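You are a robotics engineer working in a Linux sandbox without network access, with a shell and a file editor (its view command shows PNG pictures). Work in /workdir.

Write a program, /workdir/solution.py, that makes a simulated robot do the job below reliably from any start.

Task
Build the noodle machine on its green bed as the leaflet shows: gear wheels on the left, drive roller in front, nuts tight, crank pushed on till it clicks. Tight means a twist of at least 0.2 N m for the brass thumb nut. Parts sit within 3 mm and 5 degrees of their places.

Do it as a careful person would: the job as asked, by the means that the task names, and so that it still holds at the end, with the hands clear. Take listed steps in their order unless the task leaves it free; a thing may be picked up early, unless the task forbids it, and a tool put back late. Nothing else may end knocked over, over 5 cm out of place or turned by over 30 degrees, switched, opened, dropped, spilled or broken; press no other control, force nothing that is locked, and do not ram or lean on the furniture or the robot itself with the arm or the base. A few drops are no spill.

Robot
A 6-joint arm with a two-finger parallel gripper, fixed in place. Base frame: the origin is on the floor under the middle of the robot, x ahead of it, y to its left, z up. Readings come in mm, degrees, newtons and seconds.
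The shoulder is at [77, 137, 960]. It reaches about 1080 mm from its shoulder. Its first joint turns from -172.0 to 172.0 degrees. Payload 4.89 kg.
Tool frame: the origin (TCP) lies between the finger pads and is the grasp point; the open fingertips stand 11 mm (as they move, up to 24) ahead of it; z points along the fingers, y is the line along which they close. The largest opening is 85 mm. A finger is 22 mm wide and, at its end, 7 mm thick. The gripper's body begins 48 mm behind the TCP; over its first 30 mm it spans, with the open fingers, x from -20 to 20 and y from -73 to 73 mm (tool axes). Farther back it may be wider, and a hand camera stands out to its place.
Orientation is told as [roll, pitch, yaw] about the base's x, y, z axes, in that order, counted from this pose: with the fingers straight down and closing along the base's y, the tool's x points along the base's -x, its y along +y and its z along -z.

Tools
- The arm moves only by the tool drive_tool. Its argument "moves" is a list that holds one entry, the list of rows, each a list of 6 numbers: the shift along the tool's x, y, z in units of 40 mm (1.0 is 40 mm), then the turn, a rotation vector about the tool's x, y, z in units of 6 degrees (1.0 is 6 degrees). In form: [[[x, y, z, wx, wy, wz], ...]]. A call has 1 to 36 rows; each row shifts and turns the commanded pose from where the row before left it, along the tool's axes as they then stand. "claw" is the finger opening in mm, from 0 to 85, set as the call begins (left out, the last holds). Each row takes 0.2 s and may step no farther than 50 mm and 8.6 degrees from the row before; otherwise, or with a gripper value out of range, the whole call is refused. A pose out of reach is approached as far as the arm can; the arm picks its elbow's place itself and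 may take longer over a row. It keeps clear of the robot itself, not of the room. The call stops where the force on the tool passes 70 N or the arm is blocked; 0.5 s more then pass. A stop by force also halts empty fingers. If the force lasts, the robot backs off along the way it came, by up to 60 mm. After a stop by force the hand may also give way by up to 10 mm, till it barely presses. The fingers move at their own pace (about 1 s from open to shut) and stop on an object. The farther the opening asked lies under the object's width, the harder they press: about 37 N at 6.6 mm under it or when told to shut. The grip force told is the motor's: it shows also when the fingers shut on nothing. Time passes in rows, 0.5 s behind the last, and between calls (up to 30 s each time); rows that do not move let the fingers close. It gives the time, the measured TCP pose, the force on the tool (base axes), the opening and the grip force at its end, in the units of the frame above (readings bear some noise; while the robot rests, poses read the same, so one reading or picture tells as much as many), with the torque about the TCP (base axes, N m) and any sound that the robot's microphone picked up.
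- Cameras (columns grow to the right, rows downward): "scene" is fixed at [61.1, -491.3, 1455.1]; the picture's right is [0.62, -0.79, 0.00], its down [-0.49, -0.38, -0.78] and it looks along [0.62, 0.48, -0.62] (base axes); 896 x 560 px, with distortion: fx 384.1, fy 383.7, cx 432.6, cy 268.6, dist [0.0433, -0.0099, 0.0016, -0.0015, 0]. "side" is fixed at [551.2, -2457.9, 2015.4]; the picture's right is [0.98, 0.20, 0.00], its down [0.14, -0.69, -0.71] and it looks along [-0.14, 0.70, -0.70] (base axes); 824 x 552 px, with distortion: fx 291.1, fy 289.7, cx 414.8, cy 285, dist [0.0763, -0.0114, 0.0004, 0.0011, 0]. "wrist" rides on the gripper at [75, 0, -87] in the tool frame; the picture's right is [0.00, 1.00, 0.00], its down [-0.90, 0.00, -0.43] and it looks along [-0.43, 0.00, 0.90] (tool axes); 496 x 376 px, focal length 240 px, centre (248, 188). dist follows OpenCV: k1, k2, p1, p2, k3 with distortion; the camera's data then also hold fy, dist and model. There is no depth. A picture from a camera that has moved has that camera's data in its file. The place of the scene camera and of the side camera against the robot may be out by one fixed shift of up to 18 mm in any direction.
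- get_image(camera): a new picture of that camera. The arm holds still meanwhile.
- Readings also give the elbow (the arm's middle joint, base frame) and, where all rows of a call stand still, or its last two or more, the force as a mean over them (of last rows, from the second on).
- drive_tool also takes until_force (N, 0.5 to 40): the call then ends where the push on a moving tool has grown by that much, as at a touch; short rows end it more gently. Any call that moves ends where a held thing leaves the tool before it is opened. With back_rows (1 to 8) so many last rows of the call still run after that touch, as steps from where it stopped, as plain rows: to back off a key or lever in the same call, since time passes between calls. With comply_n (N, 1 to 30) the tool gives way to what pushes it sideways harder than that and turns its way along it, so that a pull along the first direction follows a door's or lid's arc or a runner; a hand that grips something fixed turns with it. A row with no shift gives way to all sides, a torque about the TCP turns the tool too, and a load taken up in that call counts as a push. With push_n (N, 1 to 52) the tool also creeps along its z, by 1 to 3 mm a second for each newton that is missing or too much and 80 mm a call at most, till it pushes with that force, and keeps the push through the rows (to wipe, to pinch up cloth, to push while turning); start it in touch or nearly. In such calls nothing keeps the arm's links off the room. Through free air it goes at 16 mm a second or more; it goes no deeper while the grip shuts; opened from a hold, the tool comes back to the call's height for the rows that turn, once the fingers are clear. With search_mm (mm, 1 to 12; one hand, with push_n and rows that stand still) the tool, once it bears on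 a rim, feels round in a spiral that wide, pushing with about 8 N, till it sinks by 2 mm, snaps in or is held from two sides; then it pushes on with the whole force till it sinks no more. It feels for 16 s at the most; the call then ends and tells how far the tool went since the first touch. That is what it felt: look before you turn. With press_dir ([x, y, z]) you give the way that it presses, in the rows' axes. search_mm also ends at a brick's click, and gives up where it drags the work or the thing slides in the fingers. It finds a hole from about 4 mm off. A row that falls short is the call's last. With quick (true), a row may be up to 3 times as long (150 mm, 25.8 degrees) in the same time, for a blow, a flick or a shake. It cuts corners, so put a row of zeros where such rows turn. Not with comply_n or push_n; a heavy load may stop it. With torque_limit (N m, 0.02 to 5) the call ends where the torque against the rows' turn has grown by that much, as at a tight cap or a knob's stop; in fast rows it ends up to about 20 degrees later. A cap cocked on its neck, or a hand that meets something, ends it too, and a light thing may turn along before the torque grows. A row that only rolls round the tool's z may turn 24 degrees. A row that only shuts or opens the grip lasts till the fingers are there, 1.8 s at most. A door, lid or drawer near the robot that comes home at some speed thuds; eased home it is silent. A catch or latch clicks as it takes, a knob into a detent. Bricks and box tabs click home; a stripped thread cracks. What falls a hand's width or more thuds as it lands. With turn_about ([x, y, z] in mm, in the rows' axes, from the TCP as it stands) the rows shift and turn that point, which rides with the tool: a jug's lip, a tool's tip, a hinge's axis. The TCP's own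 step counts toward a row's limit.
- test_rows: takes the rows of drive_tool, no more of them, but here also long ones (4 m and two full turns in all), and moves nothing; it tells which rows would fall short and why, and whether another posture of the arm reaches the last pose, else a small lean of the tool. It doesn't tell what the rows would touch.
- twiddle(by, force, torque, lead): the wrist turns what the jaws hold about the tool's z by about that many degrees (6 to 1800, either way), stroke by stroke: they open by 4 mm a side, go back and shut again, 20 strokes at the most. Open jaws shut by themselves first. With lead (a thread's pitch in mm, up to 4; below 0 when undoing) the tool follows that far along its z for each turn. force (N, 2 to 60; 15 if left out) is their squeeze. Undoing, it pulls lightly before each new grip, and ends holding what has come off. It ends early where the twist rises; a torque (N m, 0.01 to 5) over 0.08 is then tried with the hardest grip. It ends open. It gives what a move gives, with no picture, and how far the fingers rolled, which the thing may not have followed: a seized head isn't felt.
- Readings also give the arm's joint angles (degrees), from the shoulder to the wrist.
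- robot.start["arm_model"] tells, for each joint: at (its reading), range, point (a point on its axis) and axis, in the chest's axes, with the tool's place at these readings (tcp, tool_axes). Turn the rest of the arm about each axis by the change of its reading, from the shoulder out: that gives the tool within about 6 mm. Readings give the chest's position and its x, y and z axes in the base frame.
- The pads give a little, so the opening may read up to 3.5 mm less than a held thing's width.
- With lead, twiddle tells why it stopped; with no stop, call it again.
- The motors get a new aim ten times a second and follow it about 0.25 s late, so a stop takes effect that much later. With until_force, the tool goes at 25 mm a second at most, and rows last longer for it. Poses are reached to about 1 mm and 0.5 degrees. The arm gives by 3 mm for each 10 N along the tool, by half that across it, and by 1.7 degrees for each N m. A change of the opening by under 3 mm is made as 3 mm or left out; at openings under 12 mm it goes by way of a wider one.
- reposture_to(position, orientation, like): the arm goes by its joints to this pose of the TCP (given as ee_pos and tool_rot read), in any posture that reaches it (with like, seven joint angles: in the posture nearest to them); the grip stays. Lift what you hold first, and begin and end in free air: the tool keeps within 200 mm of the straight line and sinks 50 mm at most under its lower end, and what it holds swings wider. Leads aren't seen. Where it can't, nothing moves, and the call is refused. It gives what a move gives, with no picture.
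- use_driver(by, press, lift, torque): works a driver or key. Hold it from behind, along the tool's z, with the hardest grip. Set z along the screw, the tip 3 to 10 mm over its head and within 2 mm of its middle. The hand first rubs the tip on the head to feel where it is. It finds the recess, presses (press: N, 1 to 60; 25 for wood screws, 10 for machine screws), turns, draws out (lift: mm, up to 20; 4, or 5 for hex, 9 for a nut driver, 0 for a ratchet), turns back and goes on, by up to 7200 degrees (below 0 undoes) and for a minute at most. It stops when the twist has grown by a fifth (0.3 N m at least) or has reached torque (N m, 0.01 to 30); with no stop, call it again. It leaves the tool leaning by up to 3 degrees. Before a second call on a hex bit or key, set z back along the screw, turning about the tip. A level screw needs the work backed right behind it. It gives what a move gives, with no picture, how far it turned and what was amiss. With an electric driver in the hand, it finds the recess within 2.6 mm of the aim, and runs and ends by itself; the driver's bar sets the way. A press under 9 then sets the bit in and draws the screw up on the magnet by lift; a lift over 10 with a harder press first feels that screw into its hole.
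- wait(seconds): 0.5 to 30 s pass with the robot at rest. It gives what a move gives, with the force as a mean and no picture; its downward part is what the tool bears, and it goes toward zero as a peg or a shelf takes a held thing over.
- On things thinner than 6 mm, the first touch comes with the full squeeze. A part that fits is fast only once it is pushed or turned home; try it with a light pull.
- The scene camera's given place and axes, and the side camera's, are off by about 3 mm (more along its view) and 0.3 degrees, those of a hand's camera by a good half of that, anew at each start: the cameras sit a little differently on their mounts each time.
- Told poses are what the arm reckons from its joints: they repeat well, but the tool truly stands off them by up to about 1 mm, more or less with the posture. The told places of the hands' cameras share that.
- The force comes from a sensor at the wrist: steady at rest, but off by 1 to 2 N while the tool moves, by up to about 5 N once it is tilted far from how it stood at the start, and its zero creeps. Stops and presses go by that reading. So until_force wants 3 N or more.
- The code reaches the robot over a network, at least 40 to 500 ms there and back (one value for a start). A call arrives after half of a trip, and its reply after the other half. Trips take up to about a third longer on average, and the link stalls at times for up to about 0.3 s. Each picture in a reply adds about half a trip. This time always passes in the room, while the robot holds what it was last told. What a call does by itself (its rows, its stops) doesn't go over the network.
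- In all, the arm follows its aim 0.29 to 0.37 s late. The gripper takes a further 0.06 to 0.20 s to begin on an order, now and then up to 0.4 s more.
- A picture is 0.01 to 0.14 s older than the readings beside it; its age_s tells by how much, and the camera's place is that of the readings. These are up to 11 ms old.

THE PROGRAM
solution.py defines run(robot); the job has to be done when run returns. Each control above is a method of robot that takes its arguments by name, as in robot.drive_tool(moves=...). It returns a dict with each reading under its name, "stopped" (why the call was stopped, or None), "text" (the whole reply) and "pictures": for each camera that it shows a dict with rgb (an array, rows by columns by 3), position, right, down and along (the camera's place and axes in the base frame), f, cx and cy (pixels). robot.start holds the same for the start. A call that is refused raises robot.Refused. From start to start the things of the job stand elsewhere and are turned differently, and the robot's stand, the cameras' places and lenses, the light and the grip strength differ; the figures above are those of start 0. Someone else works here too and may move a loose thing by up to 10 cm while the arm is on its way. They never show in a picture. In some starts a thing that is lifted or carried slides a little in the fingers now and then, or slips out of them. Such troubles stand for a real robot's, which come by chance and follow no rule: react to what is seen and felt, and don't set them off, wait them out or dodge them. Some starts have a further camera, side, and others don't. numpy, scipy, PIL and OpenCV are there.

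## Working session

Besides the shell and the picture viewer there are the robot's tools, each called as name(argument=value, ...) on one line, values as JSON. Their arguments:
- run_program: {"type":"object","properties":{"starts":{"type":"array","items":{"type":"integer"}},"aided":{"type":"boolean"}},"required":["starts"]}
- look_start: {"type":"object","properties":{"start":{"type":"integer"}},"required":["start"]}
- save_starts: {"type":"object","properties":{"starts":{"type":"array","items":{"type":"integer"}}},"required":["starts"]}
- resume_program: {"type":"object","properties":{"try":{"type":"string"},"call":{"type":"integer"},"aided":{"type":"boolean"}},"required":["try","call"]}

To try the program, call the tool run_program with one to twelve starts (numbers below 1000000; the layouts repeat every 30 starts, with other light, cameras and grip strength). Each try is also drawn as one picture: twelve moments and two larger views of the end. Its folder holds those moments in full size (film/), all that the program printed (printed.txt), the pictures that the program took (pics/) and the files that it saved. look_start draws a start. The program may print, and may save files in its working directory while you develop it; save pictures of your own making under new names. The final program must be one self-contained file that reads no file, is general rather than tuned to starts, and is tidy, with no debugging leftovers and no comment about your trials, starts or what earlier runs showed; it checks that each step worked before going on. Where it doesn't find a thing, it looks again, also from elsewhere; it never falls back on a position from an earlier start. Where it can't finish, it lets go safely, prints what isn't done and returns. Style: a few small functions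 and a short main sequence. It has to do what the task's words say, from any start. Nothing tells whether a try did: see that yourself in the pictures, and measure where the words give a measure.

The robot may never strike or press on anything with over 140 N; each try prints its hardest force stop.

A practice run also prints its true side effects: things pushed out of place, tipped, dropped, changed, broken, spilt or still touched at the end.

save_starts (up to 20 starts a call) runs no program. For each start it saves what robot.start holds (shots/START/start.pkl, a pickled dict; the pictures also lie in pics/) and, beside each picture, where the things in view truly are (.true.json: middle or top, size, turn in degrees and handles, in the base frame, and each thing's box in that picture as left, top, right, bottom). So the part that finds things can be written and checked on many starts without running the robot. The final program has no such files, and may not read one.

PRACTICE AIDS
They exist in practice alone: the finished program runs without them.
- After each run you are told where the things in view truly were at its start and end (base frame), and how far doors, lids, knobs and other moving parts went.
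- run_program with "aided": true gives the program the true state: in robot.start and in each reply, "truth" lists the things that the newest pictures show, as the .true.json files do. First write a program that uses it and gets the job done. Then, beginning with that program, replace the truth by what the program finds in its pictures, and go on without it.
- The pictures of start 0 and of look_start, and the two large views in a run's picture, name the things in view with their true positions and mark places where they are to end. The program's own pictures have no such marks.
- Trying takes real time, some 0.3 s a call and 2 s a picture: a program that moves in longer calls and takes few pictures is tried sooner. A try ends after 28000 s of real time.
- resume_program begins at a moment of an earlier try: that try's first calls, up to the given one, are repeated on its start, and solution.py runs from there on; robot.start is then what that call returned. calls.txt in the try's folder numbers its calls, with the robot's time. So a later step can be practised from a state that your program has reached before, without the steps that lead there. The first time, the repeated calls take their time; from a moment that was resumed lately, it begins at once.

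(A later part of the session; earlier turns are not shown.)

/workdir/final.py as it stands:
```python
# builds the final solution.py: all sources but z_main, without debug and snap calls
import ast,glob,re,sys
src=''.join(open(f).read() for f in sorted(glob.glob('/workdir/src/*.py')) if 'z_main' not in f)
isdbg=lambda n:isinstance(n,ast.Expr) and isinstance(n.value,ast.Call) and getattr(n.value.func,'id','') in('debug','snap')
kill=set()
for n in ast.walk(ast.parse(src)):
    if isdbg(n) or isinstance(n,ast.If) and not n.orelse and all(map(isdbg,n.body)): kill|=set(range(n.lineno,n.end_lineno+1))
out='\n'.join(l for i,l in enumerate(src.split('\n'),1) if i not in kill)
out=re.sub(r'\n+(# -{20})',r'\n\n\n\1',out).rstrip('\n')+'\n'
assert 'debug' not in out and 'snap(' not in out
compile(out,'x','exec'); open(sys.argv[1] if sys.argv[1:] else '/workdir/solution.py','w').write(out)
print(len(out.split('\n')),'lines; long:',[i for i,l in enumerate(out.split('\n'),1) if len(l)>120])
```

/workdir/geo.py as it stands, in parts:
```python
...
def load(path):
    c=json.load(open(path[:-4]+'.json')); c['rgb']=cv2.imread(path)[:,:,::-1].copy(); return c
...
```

```bash
cd /workdir; grep "=====\|TROUBLE\|inspect\|choose\|hold" runs/037_start117/log.txt | cut -c1-130 | head -20; python3 final.py; cp solution.py final_c.py; rm -rf src_v7; cp -r src src_v7; python3 - <<'E'
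import glob,json,cv2,numpy as np
fs=sorted(glob.glob('/workdir/runs/035_start118/pics/*_wrist.png'),key=lambda f:int(f.split('/')[-1].split('_')[0]))
P=[json.load(open(f[:-4]+'.json'))['position'] for f in fs]
sel=[f for i,(f,p) in enumerate(zip(fs,P)) if i>62 and p[2]<1000 and np.hypot(p[0]-697,p[1]+173)>190 and p[0]<800][:15]
t=[]
for f in sel:
    i=(255*(cv2.imread(f)[::-1,::-1]/255.)**0.75).astype(np.uint8)[40:280,108:388].copy(); cv2.putText(i,f.split('/')[-1][:3],(5,18),0,0.6,(0,255,255),2); t.append(i)
while len(t)%5: t.append(t[0]*0)
cv2.imwrite('v/a.png',np.vstack([np.hstack(t[k:k+5]) for k in range(0,len(t),5)]))
E
```

```text
[190] inspect front noodle comb 0.83 0.76 [ 1.85  0.99 -0.92  0.47 -1.16 -0.16]
[192] inspect front noodle comb 0.84 3.58 [ 3.39  0.67 10.16 -0.27 -7.88 -0.42]
[192] ===== front noodle comb
[192] choose 14.81 5.6 6 [36.   -0.   28.49] [-0.  0. -1.]
[194] choose 14.78 5.6 6 [36.   -0.   28.49] [-0.  0. -1.]
[199] hold 0.86 [ 2.24  0.02 -0.37  0.56 -1.48 -0.02] 6.1 [ 0.46 -0.21 -0.22]
[201] hold 0.86 [ 0.48  0.04 -1.   -0.07 -0.76  0.19] 6.1 [ 1.45 -1.32  0.06]
[208] inspect front noodle comb 0.91 3.76 [-1.98  0.05 11.11 -0.73  7.76  0.25]
[210] inspect front noodle comb 0.89 3.67 [-2.16  0.42 10.8  -0.9   7.85  0.24]
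[217] choose 14.33 5.6 6 [-36.    -0.    28.49] [-0.  0. -1.]
[219] choose 13.76 5.6 6 [-36.    -0.    28.49] [-0.  0. -1.]
[224] hold 0.95 [ 0.09  0.31 -0.34  1.28  0.59  0.05] 6.1 [ 0.3  -0.35 -0.53]
[226] hold 0.96 [-0.03  0.12 -0.26  0.2   0.08  0.01] 6.1 [ 0.72 -0.5  -0.21]
[233] inspect front noodle comb 0.96 0.18 [ 0.11 -0.01  0.41 -0.51 -0.5   0.12]
[235] inspect front noodle comb 0.97 0.16 [-0.1   0.45  0.13 -0.55  0.04  0.07]
[235] ===== left bearing block
[235] choose 0.0 0.0 20 [ 0.  -0.  41.7] [-0.  0. -1.]
[237] choose 0.0 0.0 20 [ 0.  -0.  41.7] [-0.  0. -1.]
[242] hold 0.9 [ 0.3  -0.    0.53 -0.01 -0.27  0.02] 19.9 [ 0.98 -0.29 -2.43]
[244] hold 0.83 [ 0.05  0.02 -0.13  0.17  0.1   0.  ] 19.9 [ 0.68 -0.55 -2.21]
1773 lines; long: []
```

View /workdir/v/a.png

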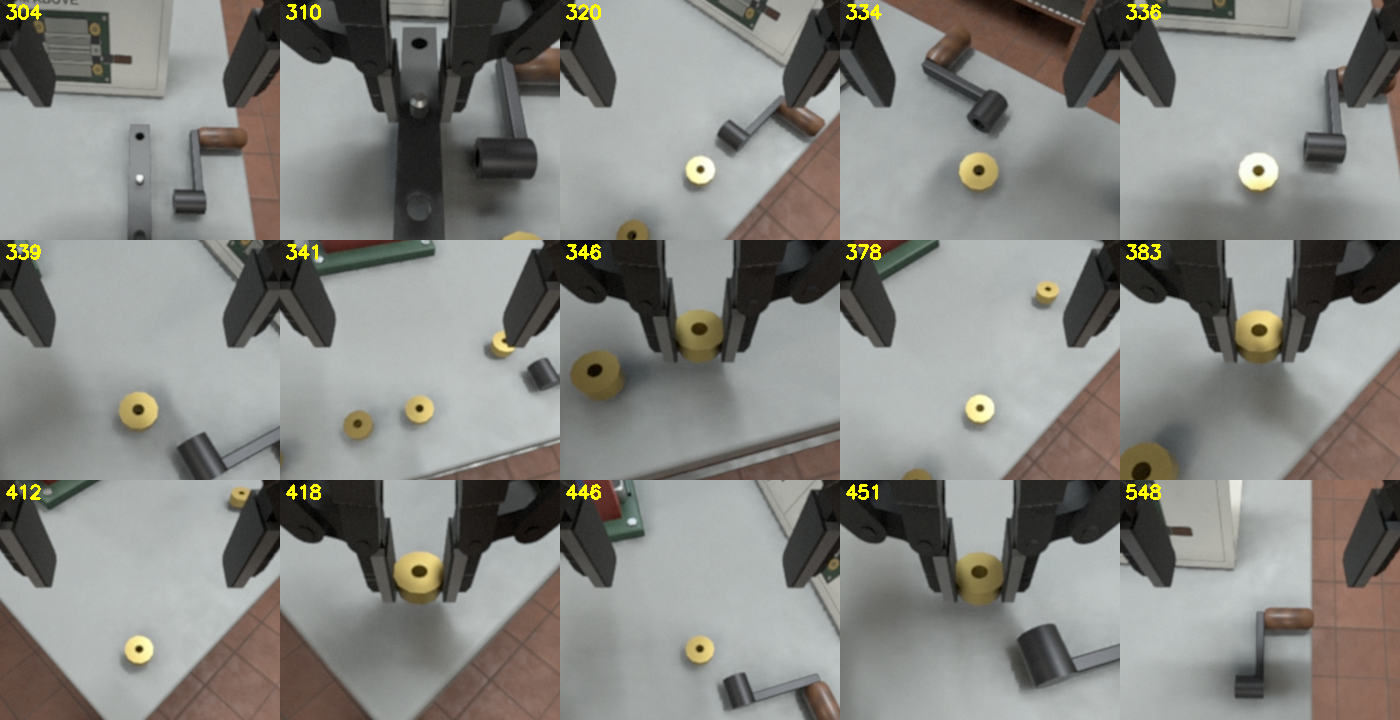

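run_program(starts=[120,121,122,123,124])

```text
start 120: the program ran to its end; ended at 1603 s after 433 calls; force stops 0; side effects: none; picture: runs/038_start120/film.png
truly, at the start (base frame, mm): flour pan middle [772.0, -282.0, 751.0], turned -43.0 degrees; side cheek middle [430.0, -232.0, 768.0], turned 109.0 degrees; bearing block middle [530.0, -99.0, 760.0], turned 47.0 degrees; top bar middle [547.0, -263.0, 752.0], turned 30.0 degrees; side cheek middle [665.0, -341.0, 768.0], turned -53.0 degrees; bearing block middle [642.0, -411.0, 760.0], turned -47.0 degrees; top bar middle [571.0, -402.0, 752.0], turned -42.0 degrees; noodle comb middle [714.0, 117.0, 773.0], turned -128.0 degrees; noodle comb middle [740.0, 97.0, 773.0], turned -128.0 degrees; grooved roller middle [773.0, 77.0, 780.0], turned -38.0 degrees; grooved roller middle [809.0, 50.0, 780.0], turned -38.0 degrees; long drive roller middle [843.0, 12.0, 780.0], turned -38.0 degrees; short smooth roller middle [891.0, -13.0, 780.0], turned -38.0 degrees; dough hopper middle [1065.0, -174.0, 760.0], turned 104.0 degrees; brass thumb nut middle [379.0, -301.0, 748.0], turned -157.0 degrees; brass thumb nut middle [479.0, -341.0, 748.0], turned -160.0 degrees
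truly, at the end (base frame, mm): flour pan middle [662.0, -138.0, 765.0], turned 45.0 degrees; side cheek middle [707.0, -91.0, 781.0], turned 135.0 degrees; bearing block middle [614.0, -185.0, 829.0], turned -45.0 degrees; top bar middle [707.0, -91.0, 861.0], turned -45.0 degrees; side cheek middle [614.0, -184.0, 781.0], turned -45.0 degrees; bearing block middle [708.0, -92.0, 829.0], turned -45.0 degrees; top bar middle [615.0, -185.0, 861.0], turned -45.0 degrees; noodle comb middle [683.0, -159.0, 793.0], turned -135.0 degrees; noodle comb middle [639.0, -115.0, 793.0], turned -135.0 degrees; grooved roller middle [673.0, -144.0, 803.0], turned -45.0 degrees; grooved roller middle [653.0, -125.0, 803.0], turned -45.0 degrees; long drive roller middle [645.0, -127.0, 843.0], turned 135.0 degrees; short smooth roller middle [678.0, -147.0, 843.0], turned -45.0 degrees; dough hopper middle [661.0, -137.0, 883.0], turned -135.0 degrees; brass thumb nut middle [647.0, -217.0, 871.0], turned 131.0 degrees; brass thumb nut middle [582.0, -152.0, 871.0], turned 135.0 degrees

start 121: the program ran to its end; ended at 2238 s after 536 calls; force stops 0; side effects: none; picture: runs/038_start121/film.png
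truly, at the start (base frame, mm): flour pan middle [634.0, 356.0, 751.0], turned 11.0 degrees; side cheek middle [299.0, 366.0, 768.0], turned -85.0 degrees; bearing block middle [318.0, 86.0, 760.0], turned 78.0 degrees; top bar middle [359.0, 337.0, 752.0], turned 97.0 degrees; side cheek middle [639.0, 222.0, 768.0], turned -4.0 degrees; bearing block middle [616.0, 110.0, 760.0], turned -38.0 degrees; top bar middle [449.0, 133.0, 752.0], turned -110.0 degrees; noodle comb middle [352.0, 548.0, 773.0], turned -91.0 degrees; noodle comb middle [384.0, 547.0, 773.0], turned -91.0 degrees; grooved roller middle [424.0, 551.0, 780.0], turned -1.0 degrees; grooved roller middle [469.0, 549.0, 780.0], turned -1.0 degrees; long drive roller middle [518.0, 540.0, 780.0], turned -1.0 degrees; short smooth roller middle [572.0, 547.0, 780.0], turned -1.0 degrees; dough hopper middle [792.0, 581.0, 760.0], turned 56.0 degrees; brass thumb nut middle [370.0, -14.0, 748.0], turned -104.0 degrees; brass thumb nut middle [508.0, 47.0, 748.0], turned -95.0 degrees
truly, at the end (base frame, mm): flour pan middle [465.0, 320.0, 765.0], turned 90.0 degrees; side cheek middle [464.0, 386.0, 781.0], turned -180.0 degrees; bearing block middle [466.0, 386.0, 829.0], turned 0.0 degrees; top bar middle [465.0, 254.0, 861.0], turned -180.0 degrees; side cheek middle [464.0, 254.0, 781.0], turned 0.0 degrees; bearing block middle [466.0, 253.0, 829.0], turned 0.0 degrees; top bar middle [466.0, 386.0, 861.0], turned 180.0 degrees; noodle comb middle [496.0, 321.0, 793.0], turned -90.0 degrees; noodle comb middle [433.0, 319.0, 793.0], turned -90.0 degrees; grooved roller middle [477.0, 325.0, 803.0], turned 0.0 degrees; grooved roller middle [451.0, 323.0, 803.0], turned 0.0 degrees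; long drive roller middle [447.0, 317.0, 843.0], turned 0.0 degrees; short smooth roller middle [484.0, 324.0, 843.0], turned 0.0 degrees; dough hopper middle [792.0, 581.0, 760.0], turned 56.0 degrees; brass thumb nut middle [419.0, 254.0, 871.0], turned -125.0 degrees; brass thumb nut middle [486.0, -22.0, 748.0], turned 56.0 degrees
Setback with the back left thumb nut: the fingers did not close on the brass thumb nut.
Setback with the front right thumb nut: the brass thumb nut is not where it was.
Setback with the front right thumb nut: the brass thumb nut is not where it was.
Setback with the back right thumb nut: a part has slipped out of the fingers.
Setback with the back right thumb nut: the brass thumb nut is not where it was.
Setback with the back right thumb nut: the brass thumb nut is not where it was.
Setback with the back right thumb nut: the brass thumb nut is not where it was.
Setback with the back right thumb nut: the brass thumb nut is not where it was.
Setback with the back right thumb nut: the brass thumb nut is not where it was.
Setback with the back right thumb nut: the brass thumb nut is not where it was.
Setback with the back right thumb nut: the brass thumb nut is not where it was.
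Setback with the back right thumb nut: the brass thumb nut is not where it was.
Setback with the back right thumb nut: the brass thumb nut is not where it was.
Setback with the back right thumb nut: the brass thumb nut is not where it was.
Setback with the back right thumb nut: the brass thumb nut is not where it was.
Stopped, as the brass thumb nut is not where it was. Not done: back right thumb nut, front left thumb nut, dough hopper, crank.

start 122: the program ran to its end; ended at 1972 s after 486 calls; force stops 0; side effects: none; picture: runs/038_start122/film.png
truly, at the start (base frame, mm): flour pan middle [838.0, -115.0, 751.0], turned 48.0 degrees; side cheek middle [413.0, -89.0, 768.0], turned 34.0 degrees; bearing block middle [501.0, -146.0, 760.0], turned -77.0 degrees; top bar middle [477.0, -227.0, 752.0], turned -44.0 degrees; side cheek middle [564.0, 5.0, 768.0], turned 21.0 degrees; bearing block middle [714.0, -249.0, 760.0], turned 173.0 degrees; top bar middle [616.0, -294.0, 752.0], turned 139.0 degrees; noodle comb middle [784.0, 198.0, 773.0], turned -137.0 degrees; noodle comb middle [805.0, 174.0, 773.0], turned -137.0 degrees; grooved roller middle [835.0, 149.0, 780.0], turned -47.0 degrees; grooved roller middle [866.0, 116.0, 780.0], turned -47.0 degrees; long drive roller middle [894.0, 74.0, 780.0], turned -47.0 degrees; short smooth roller middle [937.0, 41.0, 780.0], turned -47.0 degrees; dough hopper middle [1060.0, -105.0, 760.0], turned 63.0 degrees; brass thumb nut middle [356.0, -192.0, 748.0], turned -136.0 degrees; brass thumb nut middle [391.0, -234.0, 748.0], turned -104.0 degrees
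truly, at the end (base frame, mm): flour pan middle [661.0, -67.0, 765.0], turned 45.0 degrees; side cheek middle [708.0, -19.0, 781.0], turned -45.0 degrees; bearing block middle [708.0, -20.0, 829.0], turned -45.0 degrees; top bar middle [615.0, -113.0, 861.0], turned -45.0 degrees; side cheek middle [614.0, -113.0, 781.0], turned -45.0 degrees; bearing block middle [614.0, -114.0, 829.0], turned 135.0 degrees; top bar middle [709.0, -20.0, 861.0], turned 135.0 degrees; noodle comb middle [683.0, -89.0, 793.0], turned -135.0 degrees; noodle comb middle [639.0, -45.0, 793.0], turned -135.0 degrees; grooved roller middle [673.0, -73.0, 803.0], turned -45.0 degrees; grooved roller middle [654.0, -54.0, 803.0], turned -45.0 degrees; long drive roller middle [646.0, -56.0, 843.0], turned 135.0 degrees; short smooth roller middle [677.0, -77.0, 843.0], turned -45.0 degrees; dough hopper middle [662.0, -67.0, 883.0], turned 45.0 degrees; brass thumb nut middle [582.0, -81.0, 871.0], turned 156.0 degrees; brass thumb nut middle [740.0, -53.0, 871.0], turned 180.0 degrees
Setback with the back noodle comb: a part has slipped out of the fingers.

start 123: the program ran to its end; ended at 2220 s after 514 calls; force stops 1, the hardest at 80 N; side effects: none; picture: runs/038_start123/film.png
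truly, at the start (base frame, mm): flour pan middle [729.0, -310.0, 751.0], turned -41.0 degrees; side cheek middle [581.0, -262.0, 768.0], turned 108.0 degrees; bearing block middle [636.0, -10.0, 760.0], turned 55.0 degrees; top bar middle [446.0, -250.0, 752.0], turned -37.0 degrees; side cheek middle [472.0, -138.0, 768.0], turned -130.0 degrees; bearing block middle [808.0, -219.0, 760.0], turned 126.0 degrees; top bar middle [541.0, -364.0, 752.0], turned -18.0 degrees; noodle comb middle [793.0, 62.0, 773.0], turned -131.0 degrees; noodle comb middle [818.0, 42.0, 773.0], turned -131.0 degrees; grooved roller middle [850.0, 19.0, 780.0], turned -41.0 degrees; grooved roller middle [884.0, -10.0, 780.0], turned -41.0 degrees; long drive roller middle [917.0, -49.0, 780.0], turned -41.0 degrees; short smooth roller middle [962.0, -77.0, 780.0], turned -41.0 degrees; dough hopper middle [1101.0, -219.0, 760.0], turned 65.0 degrees; brass thumb nut middle [411.0, -289.0, 748.0], turned -125.0 degrees; brass thumb nut middle [346.0, -232.0, 748.0], turned -98.0 degrees
truly, at the end (base frame, mm): flour pan middle [662.0, -137.0, 765.0], turned 45.0 degrees; side cheek middle [614.0, -184.0, 781.0], turned 135.0 degrees; bearing block middle [615.0, -184.0, 829.0], turned -45.0 degrees; top bar middle [708.0, -91.0, 861.0], turned -45.0 degrees; side cheek middle [708.0, -90.0, 781.0], turned 135.0 degrees; bearing block middle [708.0, -91.0, 829.0], turned 135.0 degrees; top bar middle [615.0, -184.0, 861.0], turned -45.0 degrees; noodle comb middle [639.0, -115.0, 793.0], turned 45.0 degrees; noodle comb middle [683.0, -158.0, 793.0], turned -135.0 degrees; grooved roller middle [673.0, -143.0, 803.0], turned -45.0 degrees; grooved roller middle [655.0, -125.0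, 803.0], turned -45.0 degrees; long drive roller middle [645.0, -127.0, 843.0], turned 135.0 degrees; short smooth roller middle [678.0, -147.0, 843.0], turned -45.0 degrees; dough hopper middle [661.0, -138.0, 883.0], turned -136.0 degrees; brass thumb nut middle [675.0, -59.0, 871.0], turned 164.0 degrees; brass thumb nut middle [740.0, -124.0, 871.0], turned -163.0 degrees
Setback with the flour pan: a part has slipped out of the fingers.
Setback with the flour pan: the arm was stopped: stopped in row 18: the force on the tool passed its limit at 80 N (the readings are from after the stop); the commanded pose is now the measured one.
Setback with the back noodle comb: a part has slipped out of the fingers.
Setback with the front noodle comb: the fingers did not close on the noodle comb.

start 124: the program ran to its end; ended at 1885 s after 493 calls; force stops 0; side effects: none; picture: runs/038_start124/film.png
truly, at the start (base frame, mm): flour pan middle [629.0, 215.0, 751.0], turned 4.0 degrees; side cheek middle [365.0, 93.0, 768.0], turned -16.0 degrees; bearing block middle [402.0, 19.0, 760.0], turned 175.0 degrees; top bar middle [439.0, -41.0, 752.0], turned 4.0 degrees; side cheek middle [324.0, 303.0, 768.0], turned -118.0 degrees; bearing block middle [593.0, 14.0, 760.0], turned 109.0 degrees; top bar middle [660.0, 32.0, 752.0], turned 94.0 degrees; noodle comb middle [343.0, 483.0, 773.0], turned -95.0 degrees; noodle comb middle [375.0, 480.0, 773.0], turned -95.0 degrees; grooved roller middle [414.0, 481.0, 780.0], turned -5.0 degrees; grooved roller middle [459.0, 477.0, 780.0], turned -5.0 degrees; long drive roller middle [508.0, 463.0, 780.0], turned -5.0 degrees; short smooth roller middle [562.0, 467.0, 780.0], turned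 -5.0 degrees; dough hopper middle [690.0, 463.0, 760.0], turned -162.0 degrees; brass thumb nut middle [366.0, -106.0, 748.0], turned -66.0 degrees; brass thumb nut middle [444.0, -119.0, 748.0], turned -94.0 degrees
truly, at the end (base frame, mm): flour pan middle [465.0, 221.0, 765.0], turned 90.0 degrees; side cheek middle [464.0, 154.0, 781.0], turned 0.0 degrees; bearing block middle [465.0, 153.0, 829.0], turned -180.0 degrees; top bar middle [465.0, 286.0, 861.0], turned 0.0 degrees; side cheek middle [464.0, 286.0, 781.0], turned 180.0 degrees; bearing block middle [465.0, 286.0, 829.0], turned 180.0 degrees; top bar middle [465.0, 153.0, 861.0], turned -180.0 degrees; noodle comb middle [496.0, 220.0, 793.0], turned -90.0 degrees; noodle comb middle [433.0, 221.0, 793.0], turned -90.0 degrees; grooved roller middle [477.0, 225.0, 803.0], turned 0.0 degrees; grooved roller middle [451.0, 224.0, 803.0], turned 0.0 degrees; long drive roller middle [447.0, 216.0, 843.0], turned -180.0 degrees; short smooth roller middle [484.0, 223.0, 843.0], turned 0.0 degrees; dough hopper middle [465.0, 220.0, 883.0], turned -90.0 degrees; brass thumb nut middle [419.0, 154.0, 871.0], turned -89.0 degrees; brass thumb nut middle [511.0, 286.0, 871.0], turned -116.0 degrees
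Setback with the left top bar: the fingers did not close on the top bar.
```

```bash
cd /workdir; cat > lp.py <<'E'
# lp.py run from to : pictures with call numbers and camera places
import sys,glob,json
d=glob.glob(f'/workdir/runs/{sys.argv[1]}*')[0]
fs=sorted(int(f.split('/')[-1].split('_')[0]) for f in glob.glob(d+'/pics/*_wrist.png'))[1:]
cs=[int(l.split()[0]) for l in open(d+'/calls.txt') if 'get_image' in l]
print(len(fs),' '.join(f"{f}/c{c}:{','.join(str(int(v)) for v in json.load(open(f'{d}/pics/{f:03d}_wrist.json'))['position'])}" for f,c in list(zip(fs,cs))[int(sys.argv[2]):int(sys.argv[3])]))
E
python3 lp.py 038_start121 64 115; python3 lp.py 038_start123 12 34
```

```text
188 280/c241:466,178,1014 286/c247:466,179,1068 288/c249:295,-13,963 296/c256:293,58,1065 298/c258:269,-46,1064 300/c260:348,-118,1064 303/c262:476,89,908 305/c264:455,41,909 307/c266:487,-1,908 309/c268:394,92,908 312/c270:374,42,908 314/c272:407,0,909 316/c274:387,-34,962 321/c279:388,-34,867 324/c281:473,450,1003 330/c287:474,449,1081 335/c291:453,336,982 341/c296:452,337,975 344/c299:437,386,975 348/c302:437,392,975 351/c305:475,-12,963 353/c307:534,92,1065 355/c309:452,27,1065 357/c311:467,-77,1065 359/c313:525,34,909 361/c315:496,-9,909 364/c317:522,-57,907 366/c319:417,45,956 368/c321:453,121,1026 370/c323:417,36,1026 372/c325:471,-39,1026 375/c327:476,89,908 377/c329:454,40,907 379/c331:486,-2,907 381/c333:524,35,907 383/c335:497,-9,908 385/c337:522,-57,907 388/c339:352,48,962 393/c344:352,49,867 395/c346:345,251,1001 403/c354:345,253,1081 408/c358:357,210,980 412/c361:358,210,977 415/c364:346,267,975 418/c367:347,270,975 421/c370:432,46,962 427/c375:433,46,867 430/c378:494,92,1103 432/c380:432,-9,1103 434/c382:489,-113,1103 437/c385:462,24,909
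150 33/c26:716,-209,970 39/c31:717,-208,876 43/c34:683,-131,1064 46/c36:633,-225,1065 48/c38:689,-315,1065 51/c40:730,-214,993 53/c42:664,-262,993 56/c44:673,-343,993 59/c46:637,-298,970 65/c51:637,-297,875 69/c54:593,-310,890 76/c60:673,-277,1065 78/c62:568,-289,1065 80/c64:526,-387,1064 83/c66:711,-242,971 88/c71:712,-242,876 91/c73:559,-141,895 100/c81:609,-189,972 102/c83:423,-196,993 108/c88:423,-196,898 110/c90:653,-38,1033 118/c97:654,-37,972
```

```bash
cd /workdir; python3 lp.py 038_start121 115 134; cat > mm.py <<'E'
# mm.py run cols scale crop(x0,y0,x1,y1 of the turned picture) numbers...
import sys,glob,cv2,numpy as np
d=glob.glob(f'/workdir/runs/{sys.argv[1]}*')[0]; cols,sc=int(sys.argv[2]),float(sys.argv[3]); x0,y0,x1,y1=map(int,sys.argv[4].split(',')); t=[]
for n in sys.argv[5:]:
    i=(255*(cv2.imread(f'{d}/pics/{int(n):03d}_wrist.png')[::-1,::-1]/255.)**0.8).astype(np.uint8)[y0:y1,x0:x1]; i=cv2.resize(i,None,fx=sc,fy=sc,interpolation=cv2.INTER_CUBIC if sc>=1 else cv2.INTER_AREA); cv2.putText(i,n,(5,18),0,0.6,(0,255,255),2); t.append(i)
while len(t)%cols: t.append(t[0]*0)
cv2.imwrite('/workdir/v/a.png',np.vstack([np.hstack(t[k:k+cols]) for k in range(0,len(t),cols)]))
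E
python3 mm.py 038_start121 5 1 108,60,388,300 288 298 305 312 316 351 355 361 366 379 388 421 427 432 437
```

```text
188 439/c387:433,-19,908 441/c389:456,-67,908 444/c391:475,-12,962 446/c393:470,58,1065 448/c395:449,-46,1065 450/c397:529,-116,1065 453/c400:524,35,908 455/c402:496,-10,909 457/c404:523,-57,908 460/c406:475,-10,962 462/c408:535,92,1066 464/c410:452,27,1065 466/c412:467,-77,1065 468/c414:525,35,909 470/c416:497,-9,909 472/c418:522,-58,907 475/c420:474,-12,962 477/c422:504,69,1026 479/c424:457,-9,1026
```

View /workdir/v/a.png

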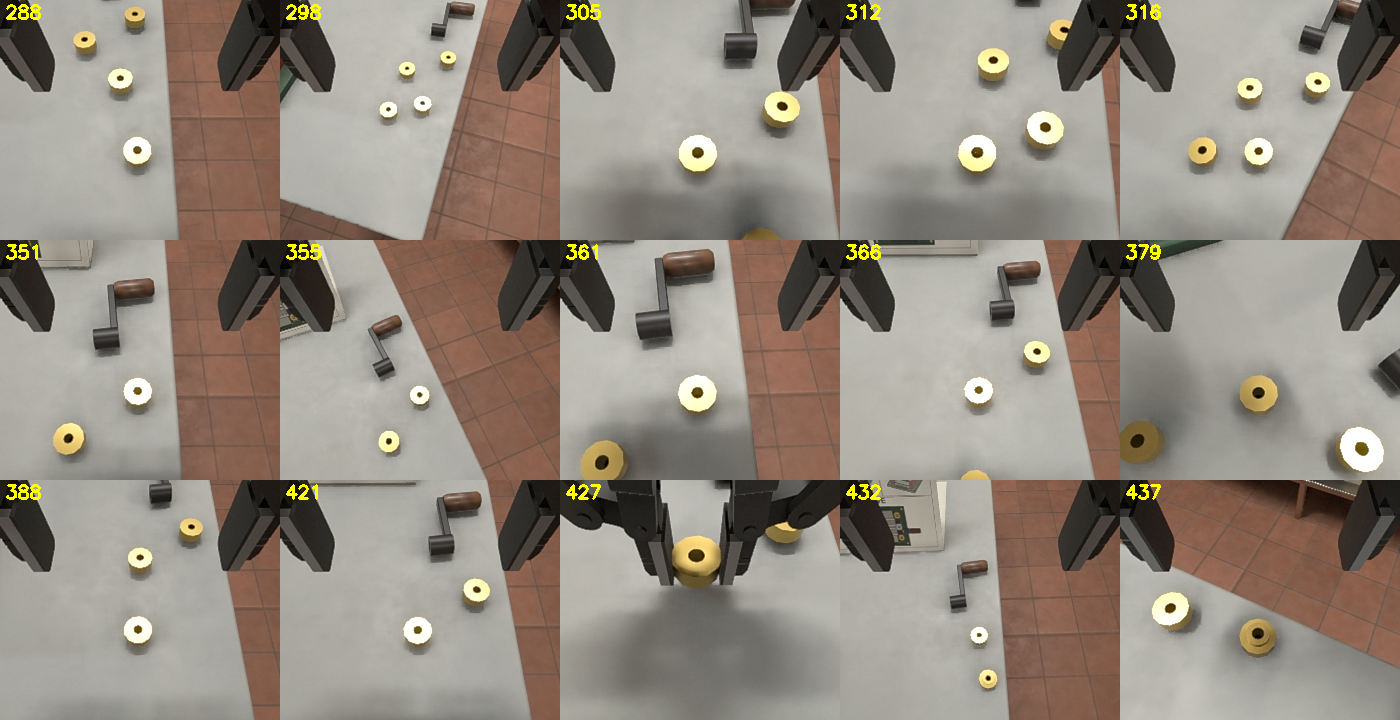

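```bash
cd /workdir && ls && wc -l src/*.py && cat src/b2_parts.py
```

```text
__pycache__
build.sh
d1.py
d10.py
d11.py
d12.py
d13.py
d14.py
d15.py
d16.py
d17.py
d18.py
d19.py
d2.py
d20.py
d21.py
d22.py
d23.py
d24.py
d25.py
d26.py
d27.py
d28.py
d29.py
d3.py
d30.py
d31.py
d32.py
d33.py
d34.py
d35.py
d36.py
d37.py
d38.py
d39.py
d4.py
d40.py
d41.py
d42.py
d43.py
d44.py
d45.py
d46.py
d47.py
d48.py
d49.py
d5.py
d50.py
d51.py
d52.py
d53.py
d54.py
d55.py
d56.py
d57.py
d58.py
d59.py
d6.py
d60.py
d61.py
d62.py
d63.py
d7.py
d8.py
d9.py
dev.py
dimfit.py
e1.py
e2.py
e3.py
e4.py
e5.py
e6.py
ed.py
ends.py
exp.py
exp_drop.py
exp_drop2.py
exp_drop3.py
exp_full.py
final.py
final_a.py
final_b.py
final_c.py
geo.py
leaf.pkl
lp.py
m.py
mc.py
mm.py
mosaic.py
mv.py
o1.txt
o2.txt
pics
plan.py
rect.py
rs.py
runs
shots
solution.py
src
src_v1
src_v2
src_v3
src_v4
src_v5
src_v6
src_v7
st.sh
start0
state188.pkl
v
   67 src/a_head.py
  118 src/b1_shape.py
  244 src/b2_parts.py
  128 src/c_view.py
  218 src/d_search.py
  173 src/e_arm.py
  324 src/f_bench.py
  131 src/g_jobs.py
  398 src/h_work.py
   47 src/z_main.py
 1848 total

# ---------------------------------------------------------------- the kit

TABLE = 740.0
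POST_X, POST_Y, POST_TOP = 66.0, 46.0, 123.0
CORNERS = list(itertools.product((-1, 1), repeat=2))
SHEET = shift(z=5.8) @ turn(x=60)


def bed_shape():
    shape = Shape()
    shape.box(span(99.9), span(81.9), (-12, -2))
    for i, j in CORNERS:
        x, y = i * POST_X, j * POST_Y
        shape.rod((x, y, 0), (x, y, POST_TOP - 1.5), 3.75, rims=())
        shape.ring((x, y, POST_TOP - 0.2), EZ, 3.0)
        shape.ring((i * 89, j * 70, 3.4), EZ, 5.25)
    for y in span(73.9):
        shape.box(span(39), span(2.5, y), (-2, 7), edges=False)
    return shape


def leaflet_shape():
    """The leaning sheet with its frame and its dark last panel; the solid takes in all that is under the sheet."""
    shape = Shape()
    shape.loop(apply(SHEET, rectangle((67.4, 150.8), (11, 79.2), 0)))
    for x in span(202):
        shape.line(*apply(SHEET, [(x, 0, 0), (x, 150, 0)]))
    top = apply(SHEET, list(itertools.product(span(219), [302], (0, -6))))
    shape.solid(np.r_[rectangle(span(211), (-3, 197), 0.6), top])
    return shape


def far_side_shape():
    """The space behind the leaflet, as seen from the bed: other things stand there, so the arm keeps out of it."""
    shape = Shape()
    shape.solid(np.r_[rectangle((-260, 400), (465, 800), -14), rectangle((-260, 400), (503, 800), 256)])
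    return shape


def rack_shape():
    shape, slots = Shape(), [y for _, y, _ in RACK_SLOTS]
    shape.box(span(73.3), span(127.8), (0, 6), edges=False)
    for side in (-1, 1):
        shape.box(span(7.3, side * 66), span(127.8), (6, 43.6), edges=False)
        for x, (a, b) in itertools.product(span(7.3, side * 66), zip(slots, slots[1:])):
            shape.line((x, a + 8, 43.6), (x, b - 8, 43.6))
        for y in span(127.8):
            shape.line((side * 59, y, 43.6), (side * 73, y, 43.6))
    return shape


def slotted_shape(height, slots):
    """A cheek or bearing block; slots lists the middle and half width of each slot."""
    shape, floor = Shape(), height - 11
    shape.box(span(59.8), span(9.85), (0, floor), edges=False)
    shape.loop(rectangle(span(59.8), span(9.85), 0))
    xs = [-59.8] + [x for middle, half in slots for x in span(half, middle)] + [59.8]
    for a, b in zip(xs[::2], xs[1::2]):
        shape.box((a, b), span(9.85), (floor - 1, height), edges=False)
    for y in span(9.85):
        profile = [(x, y, z) for x, zs in zip(xs, itertools.cycle([(floor, height), (height, floor)])) for z in zs]
        profile[0], profile[-1] = (-59.8, y, 0), (59.8, y, 0)
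        for a, b in zip(profile, profile[1:]):
            shape.line(a, b)
    for side in (-1, 1):
        shape.line((side * 59.8, -9.85, height), (side * 59.8, 9.85, height))
        for z in (0, height):
            shape.ring((side * POST_Y, 0, z), EZ, 4.55)
    return shape


def bar_shape():
    shape = Shape()
    shape.box(span(59.8), span(9.85), (0, 13.7))
    shape.rod((0, 0, 14), (0, 0, 23), 4, rims=())
    shape.ring((0, 0, 25), EZ, 2.5)
    for x, z in itertools.product(span(POST_Y), (0, 13.7)):
        shape.ring((x, 0, z), EZ, 4.55)
    return shape


def nut_shape():
    shape = Shape()
    shape.rod((0, 0, 5.4), (0, 0, 16), 12.75)
    shape.rod((0, 0, 0), (0, 0, 5.4), 8, rims=(0,))
    for z in (0, 16):
        shape.ring((0, 0, z), EZ, 3.9)
    return shape


def pan_shape():
    shape = Shape(gleaming=True)
    shape.box(span(52), span(67.6), (0, 2), edges=False)
    for side in (-1, 1):
        x, y = side * 52.7, side * 68.2
        shape.box(span(0.6, x), span(68), (0, 20), edges=False)
        shape.box(span(52), span(0.6, y), (0, 20), edges=False)
        shape.rod((x, -60, 20.7), (x, 60, 20.7), 1.1, rims=())
        shape.rod((-45, y, 20.7), (45, y, 20.7), 1.1, rims=())
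    return shape


def roller_shape(radius, shaft_end):
    shape = Shape()
    shape.rod((-54.5, 0, 0), (54.5, 0, 0), radius)
    shape.rod((54.5, 0, 0), (shaft_end, 0, 0), 5, rims=(1,))
    shape.rod((-78.5, 0, 0), (-54.5, 0, 0), 5, rims=())
    shape.rod((-88.5, 0, 0), (-78.5, 0, 0), radius + 1.5)
    return shape


def comb_shape():
    """The ends count many times over, as they alone tell where a comb is along its length."""
    shape = Shape()
    shape.box(span(75.8), span(2.95), (0, 10.5))
    shape.box(span(53.5), span(2), (-18.5, 1), edges=False)
    for x in span(75.8) * 20:
        shape.line((x, -2, 10.5), (x, 2, 10.5))
    return shape


def hopper_shape():
    shape = Shape()
    foot, rim = rectangle(span(53.8), span(11.8), 0), rectangle(span(53.8), span(27.5), 39.8)
    shape.prism(foot, rim)
    shape.loop(rectangle(span(50.8), span(24.5), 39.8))
    for side in (-1, 1):
        shape.box(span(11.5, side * 65.3), span(11.9), (0, 4))
        shape.ring((side * POST_X, 0, 4), EZ, 4.45)
    return shape


def crank_shape():
    """The bore opens at the origin and runs along x; the arm points along y."""
    shape = Shape()
    shape.rod((0, 0, 0), (25.8, 0, 0), 10.8)
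    shape.ring((0, 0, 0), EX, 5.1)
    shape.box((18.2, 25.8), (9, 69.5), span(5.5))
    shape.rod((32, 64.3, 0), (66, 64.3, 0), 10.5, rims=())
    shape.rod((66, 64.3, 0), (72.2, 64.3, 0), 7, rims=(1,), sides=False)
    return shape


def fingertip(width):
    """How far the fingertips stand ahead of the TCP."""
    return 24 - 13 * (min(max(width, 0), 85) / 85) ** 2.6


@functools.lru_cache(maxsize=None)
def jaws_shape(width):
    shape, half, tip = Shape(), max(width, 0) / 2, fingertip(width)
    knuckle = -62 - 25 * (width / 85) ** 2
    sections = [(11, [(half, tip), (half + 7, tip), (half + 7, tip - 38), (half, tip - 38)]),
                (8, [(half + 7, tip - 8), (half + 13, tip - 20), (half + 13, tip - 38), (half + 7, tip - 38)]),
                (19, [(half + 1, tip - 38), (half + 14, tip - 38), (half + 32, tip - 48),
                      (64 + width / 9, knuckle + 4), (64 + width / 9, knuckle - 10), (30, -95), (6, -77)])]
    for side, (depth, corners) in itertools.product((-1, 1), sections):
        shape.solid([(x, side * y, z) for x in span(depth) for y, z in corners])
    shape.box(span(18), span(30), (-90, -48), edges=False)
    return shape


def pads_shape():
    """The clear edges of the wide open fingers, by which the camera's mount is checked."""
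    shape = Shape()
    for y in span(42.55):
        shape.line((10, y, 11), (-10, y, 11))
        shape.line((-10, y, 11), (-10, y, -19))
        shape.line((9.6, y, 11), (9.6, y * 1.17, 11))
    return shape


def wrist_shape():
    shape = Shape()
    shape.rod((0, 0, -190), (0, 0, -85), 42)
    shape.box((-57, -37), span(22), (-128, -78))
    shape.box((62, 100), span(15), (-118, -80))
    shape.box((37, 70), span(6), (-130, -100))
    return shape


class Kind:
    """A sort of part: its shape, its colour, and the ways that it can lie.

    The spots are points that show its colour. The colour is a range of log(red / green),
    log(blue / green) and log brightness, against the table's. The first of the rests is the way
    that it lies in the kit, and each of them is farther from that than the one before. After a
    turn about z by period it looks the same (0: any turn). A part that may turn freely in the
    machine has an axis. The clarity says how well its edges show.
    """

    def __init__(self, name, count, shape, spots, colour, rests, period=180, axis=None, clarity=1.0):
        self.name, self.count, self.shape, self.period, self.axis = name, count, shape, period, axis
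        self.spots, self.colour, self.rests = np.array(spots, float), np.array(colour).T, rests
        self.ways = [rest @ turn(z=spin) for rest in rests for spin in range(0, 360, 180 if period else 30)]
        self.clarity = clarity


def row_of(half, z, y=0.0, x=0.0):
    return [(x + along, y, z) for along in np.linspace(-half, half, 8)]


def block_rests(height):
    return [shift(), shift(z=60) @ turn(y=90), shift(z=10) @ turn(x=90), shift(z=height) @ turn(x=180)]


def roller_kind(name, count, radius, shaft_end, colour):
    return Kind(name, count, roller_shape(radius, shaft_end), row_of(45, 0), colour,
                [shift(z=40), shift(z=radius + 1)], 360, 0, 0.8)


STEEL = [(-0.06, 0.14), (-0.14, 0.1), (-1.6, 0.8)]
BED = Kind("green bed", 1, bed_shape(), row_of(80, 0, -60) + row_of(80, 0, 60),
           [(-0.9, -0.08), (-0.5, -0.03), (-1.8, 0.1)], [shift(z=14)])
LEAFLET = Kind("leaflet", 1, leaflet_shape(), apply(SHEET, row_of(60, 0, 5, 110)),
               [(-0.1, 0.3), (-0.3, 0.1), (-1.4, 0.6)], [shift()], 360)
FAR_SIDE = Kind("far side", 1, far_side_shape(), [], [], [])
PAN = Kind("flour pan", 1, pan_shape(), row_of(35, 2, -30) + row_of(35, 2, 30), STEEL, [shift()])
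CHEEK = Kind("side cheek", 2, slotted_shape(55, [(-31, 3.6), (-13.5, 5.5), (13.5, 5.5), (31, 3.6)]),
             row_of(52, 42), [(0.25, 1.8), (-0.3, 0.15), (-2.0, 0.3)], block_rests(55))
GROOVED = roller_kind("grooved roller", 2, 12.5, 78.5, [(0.08, 0.6), (-1.5, -0.3), (-1.8, 0.5)])
COMB = Kind("noodle comb", 2, comb_shape(), row_of(65, 9), [(-1.0, -0.06), (0.14, 1.0), (-1.8, 0.3)],
            [shift(z=37.3), shift(z=43.6), shift(z=3) @ turn(x=90)])
BLOCK = Kind("bearing block", 2, slotted_shape(40, [(-18.5, 5.5), (18.5, 5.5)]),
             row_of(36, 30), [(0.0, 0.2), (-0.4, -0.04), (-1.0, 0.7)], block_rests(40))
SMOOTH = roller_kind("short smooth roller", 1, 17.5, 78.5, STEEL)
DRIVE = roller_kind("long drive roller", 1, 17.5, 95.5, STEEL)
BAR = Kind("top bar", 2, bar_shape(), row_of(36, 12), [(-0.1, 0.12), (-0.1, 0.14), (-3.0, -0.1)],
           block_rests(14)[:3])
NUT = Kind("brass thumb nut", 4, nut_shape(), circle(np.array([0, 0, 12]), EZ, 8.5, 8),
           [(0.0, 0.5), (-1.5, 0.0), (-1.8, 0.8)],
           [shift(), shift(z=12.5) @ turn(x=90), shift(z=16) @ turn(x=180)], 0, 2)
HOPPER = Kind("dough hopper", 1, hopper_shape(), row_of(40, 30), STEEL,
              [shift(), shift(z=11.1) @ turn(x=68.5), shift(z=40) @ turn(x=180)])
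CRANK = Kind("crank", 1, crank_shape(), row_of(14, 0, 64.3, 49), [(0.15, 1.0), (-0.8, -0.05), (-2.0, 0.3)],
             [shift(z=11), shift(z=11) @ turn(x=180)], 360, 0)
RACK_SLOTS = [(COMB, -112, 37.3), (COMB, -80, 37.3), (GROOVED, -40.9, 40), (GROOVED, 4.1, 40),
              (DRIVE, 54.2, 40), (SMOOTH, 107.2, 40)]
RACK = Kind("rack", 1, rack_shape(), row_of(0, 43, 30, 66) + row_of(0, 43, -60, -66),
            [(0.05, 0.6), (-0.9, -0.1), (-1.5, 0.6)], [shift()], 360)
WRIST = wrist_shape()
KIT = [PAN, CHEEK, GROOVED, COMB, BLOCK, SMOOTH, DRIVE, BAR, NUT, HOPPER, CRANK]
```

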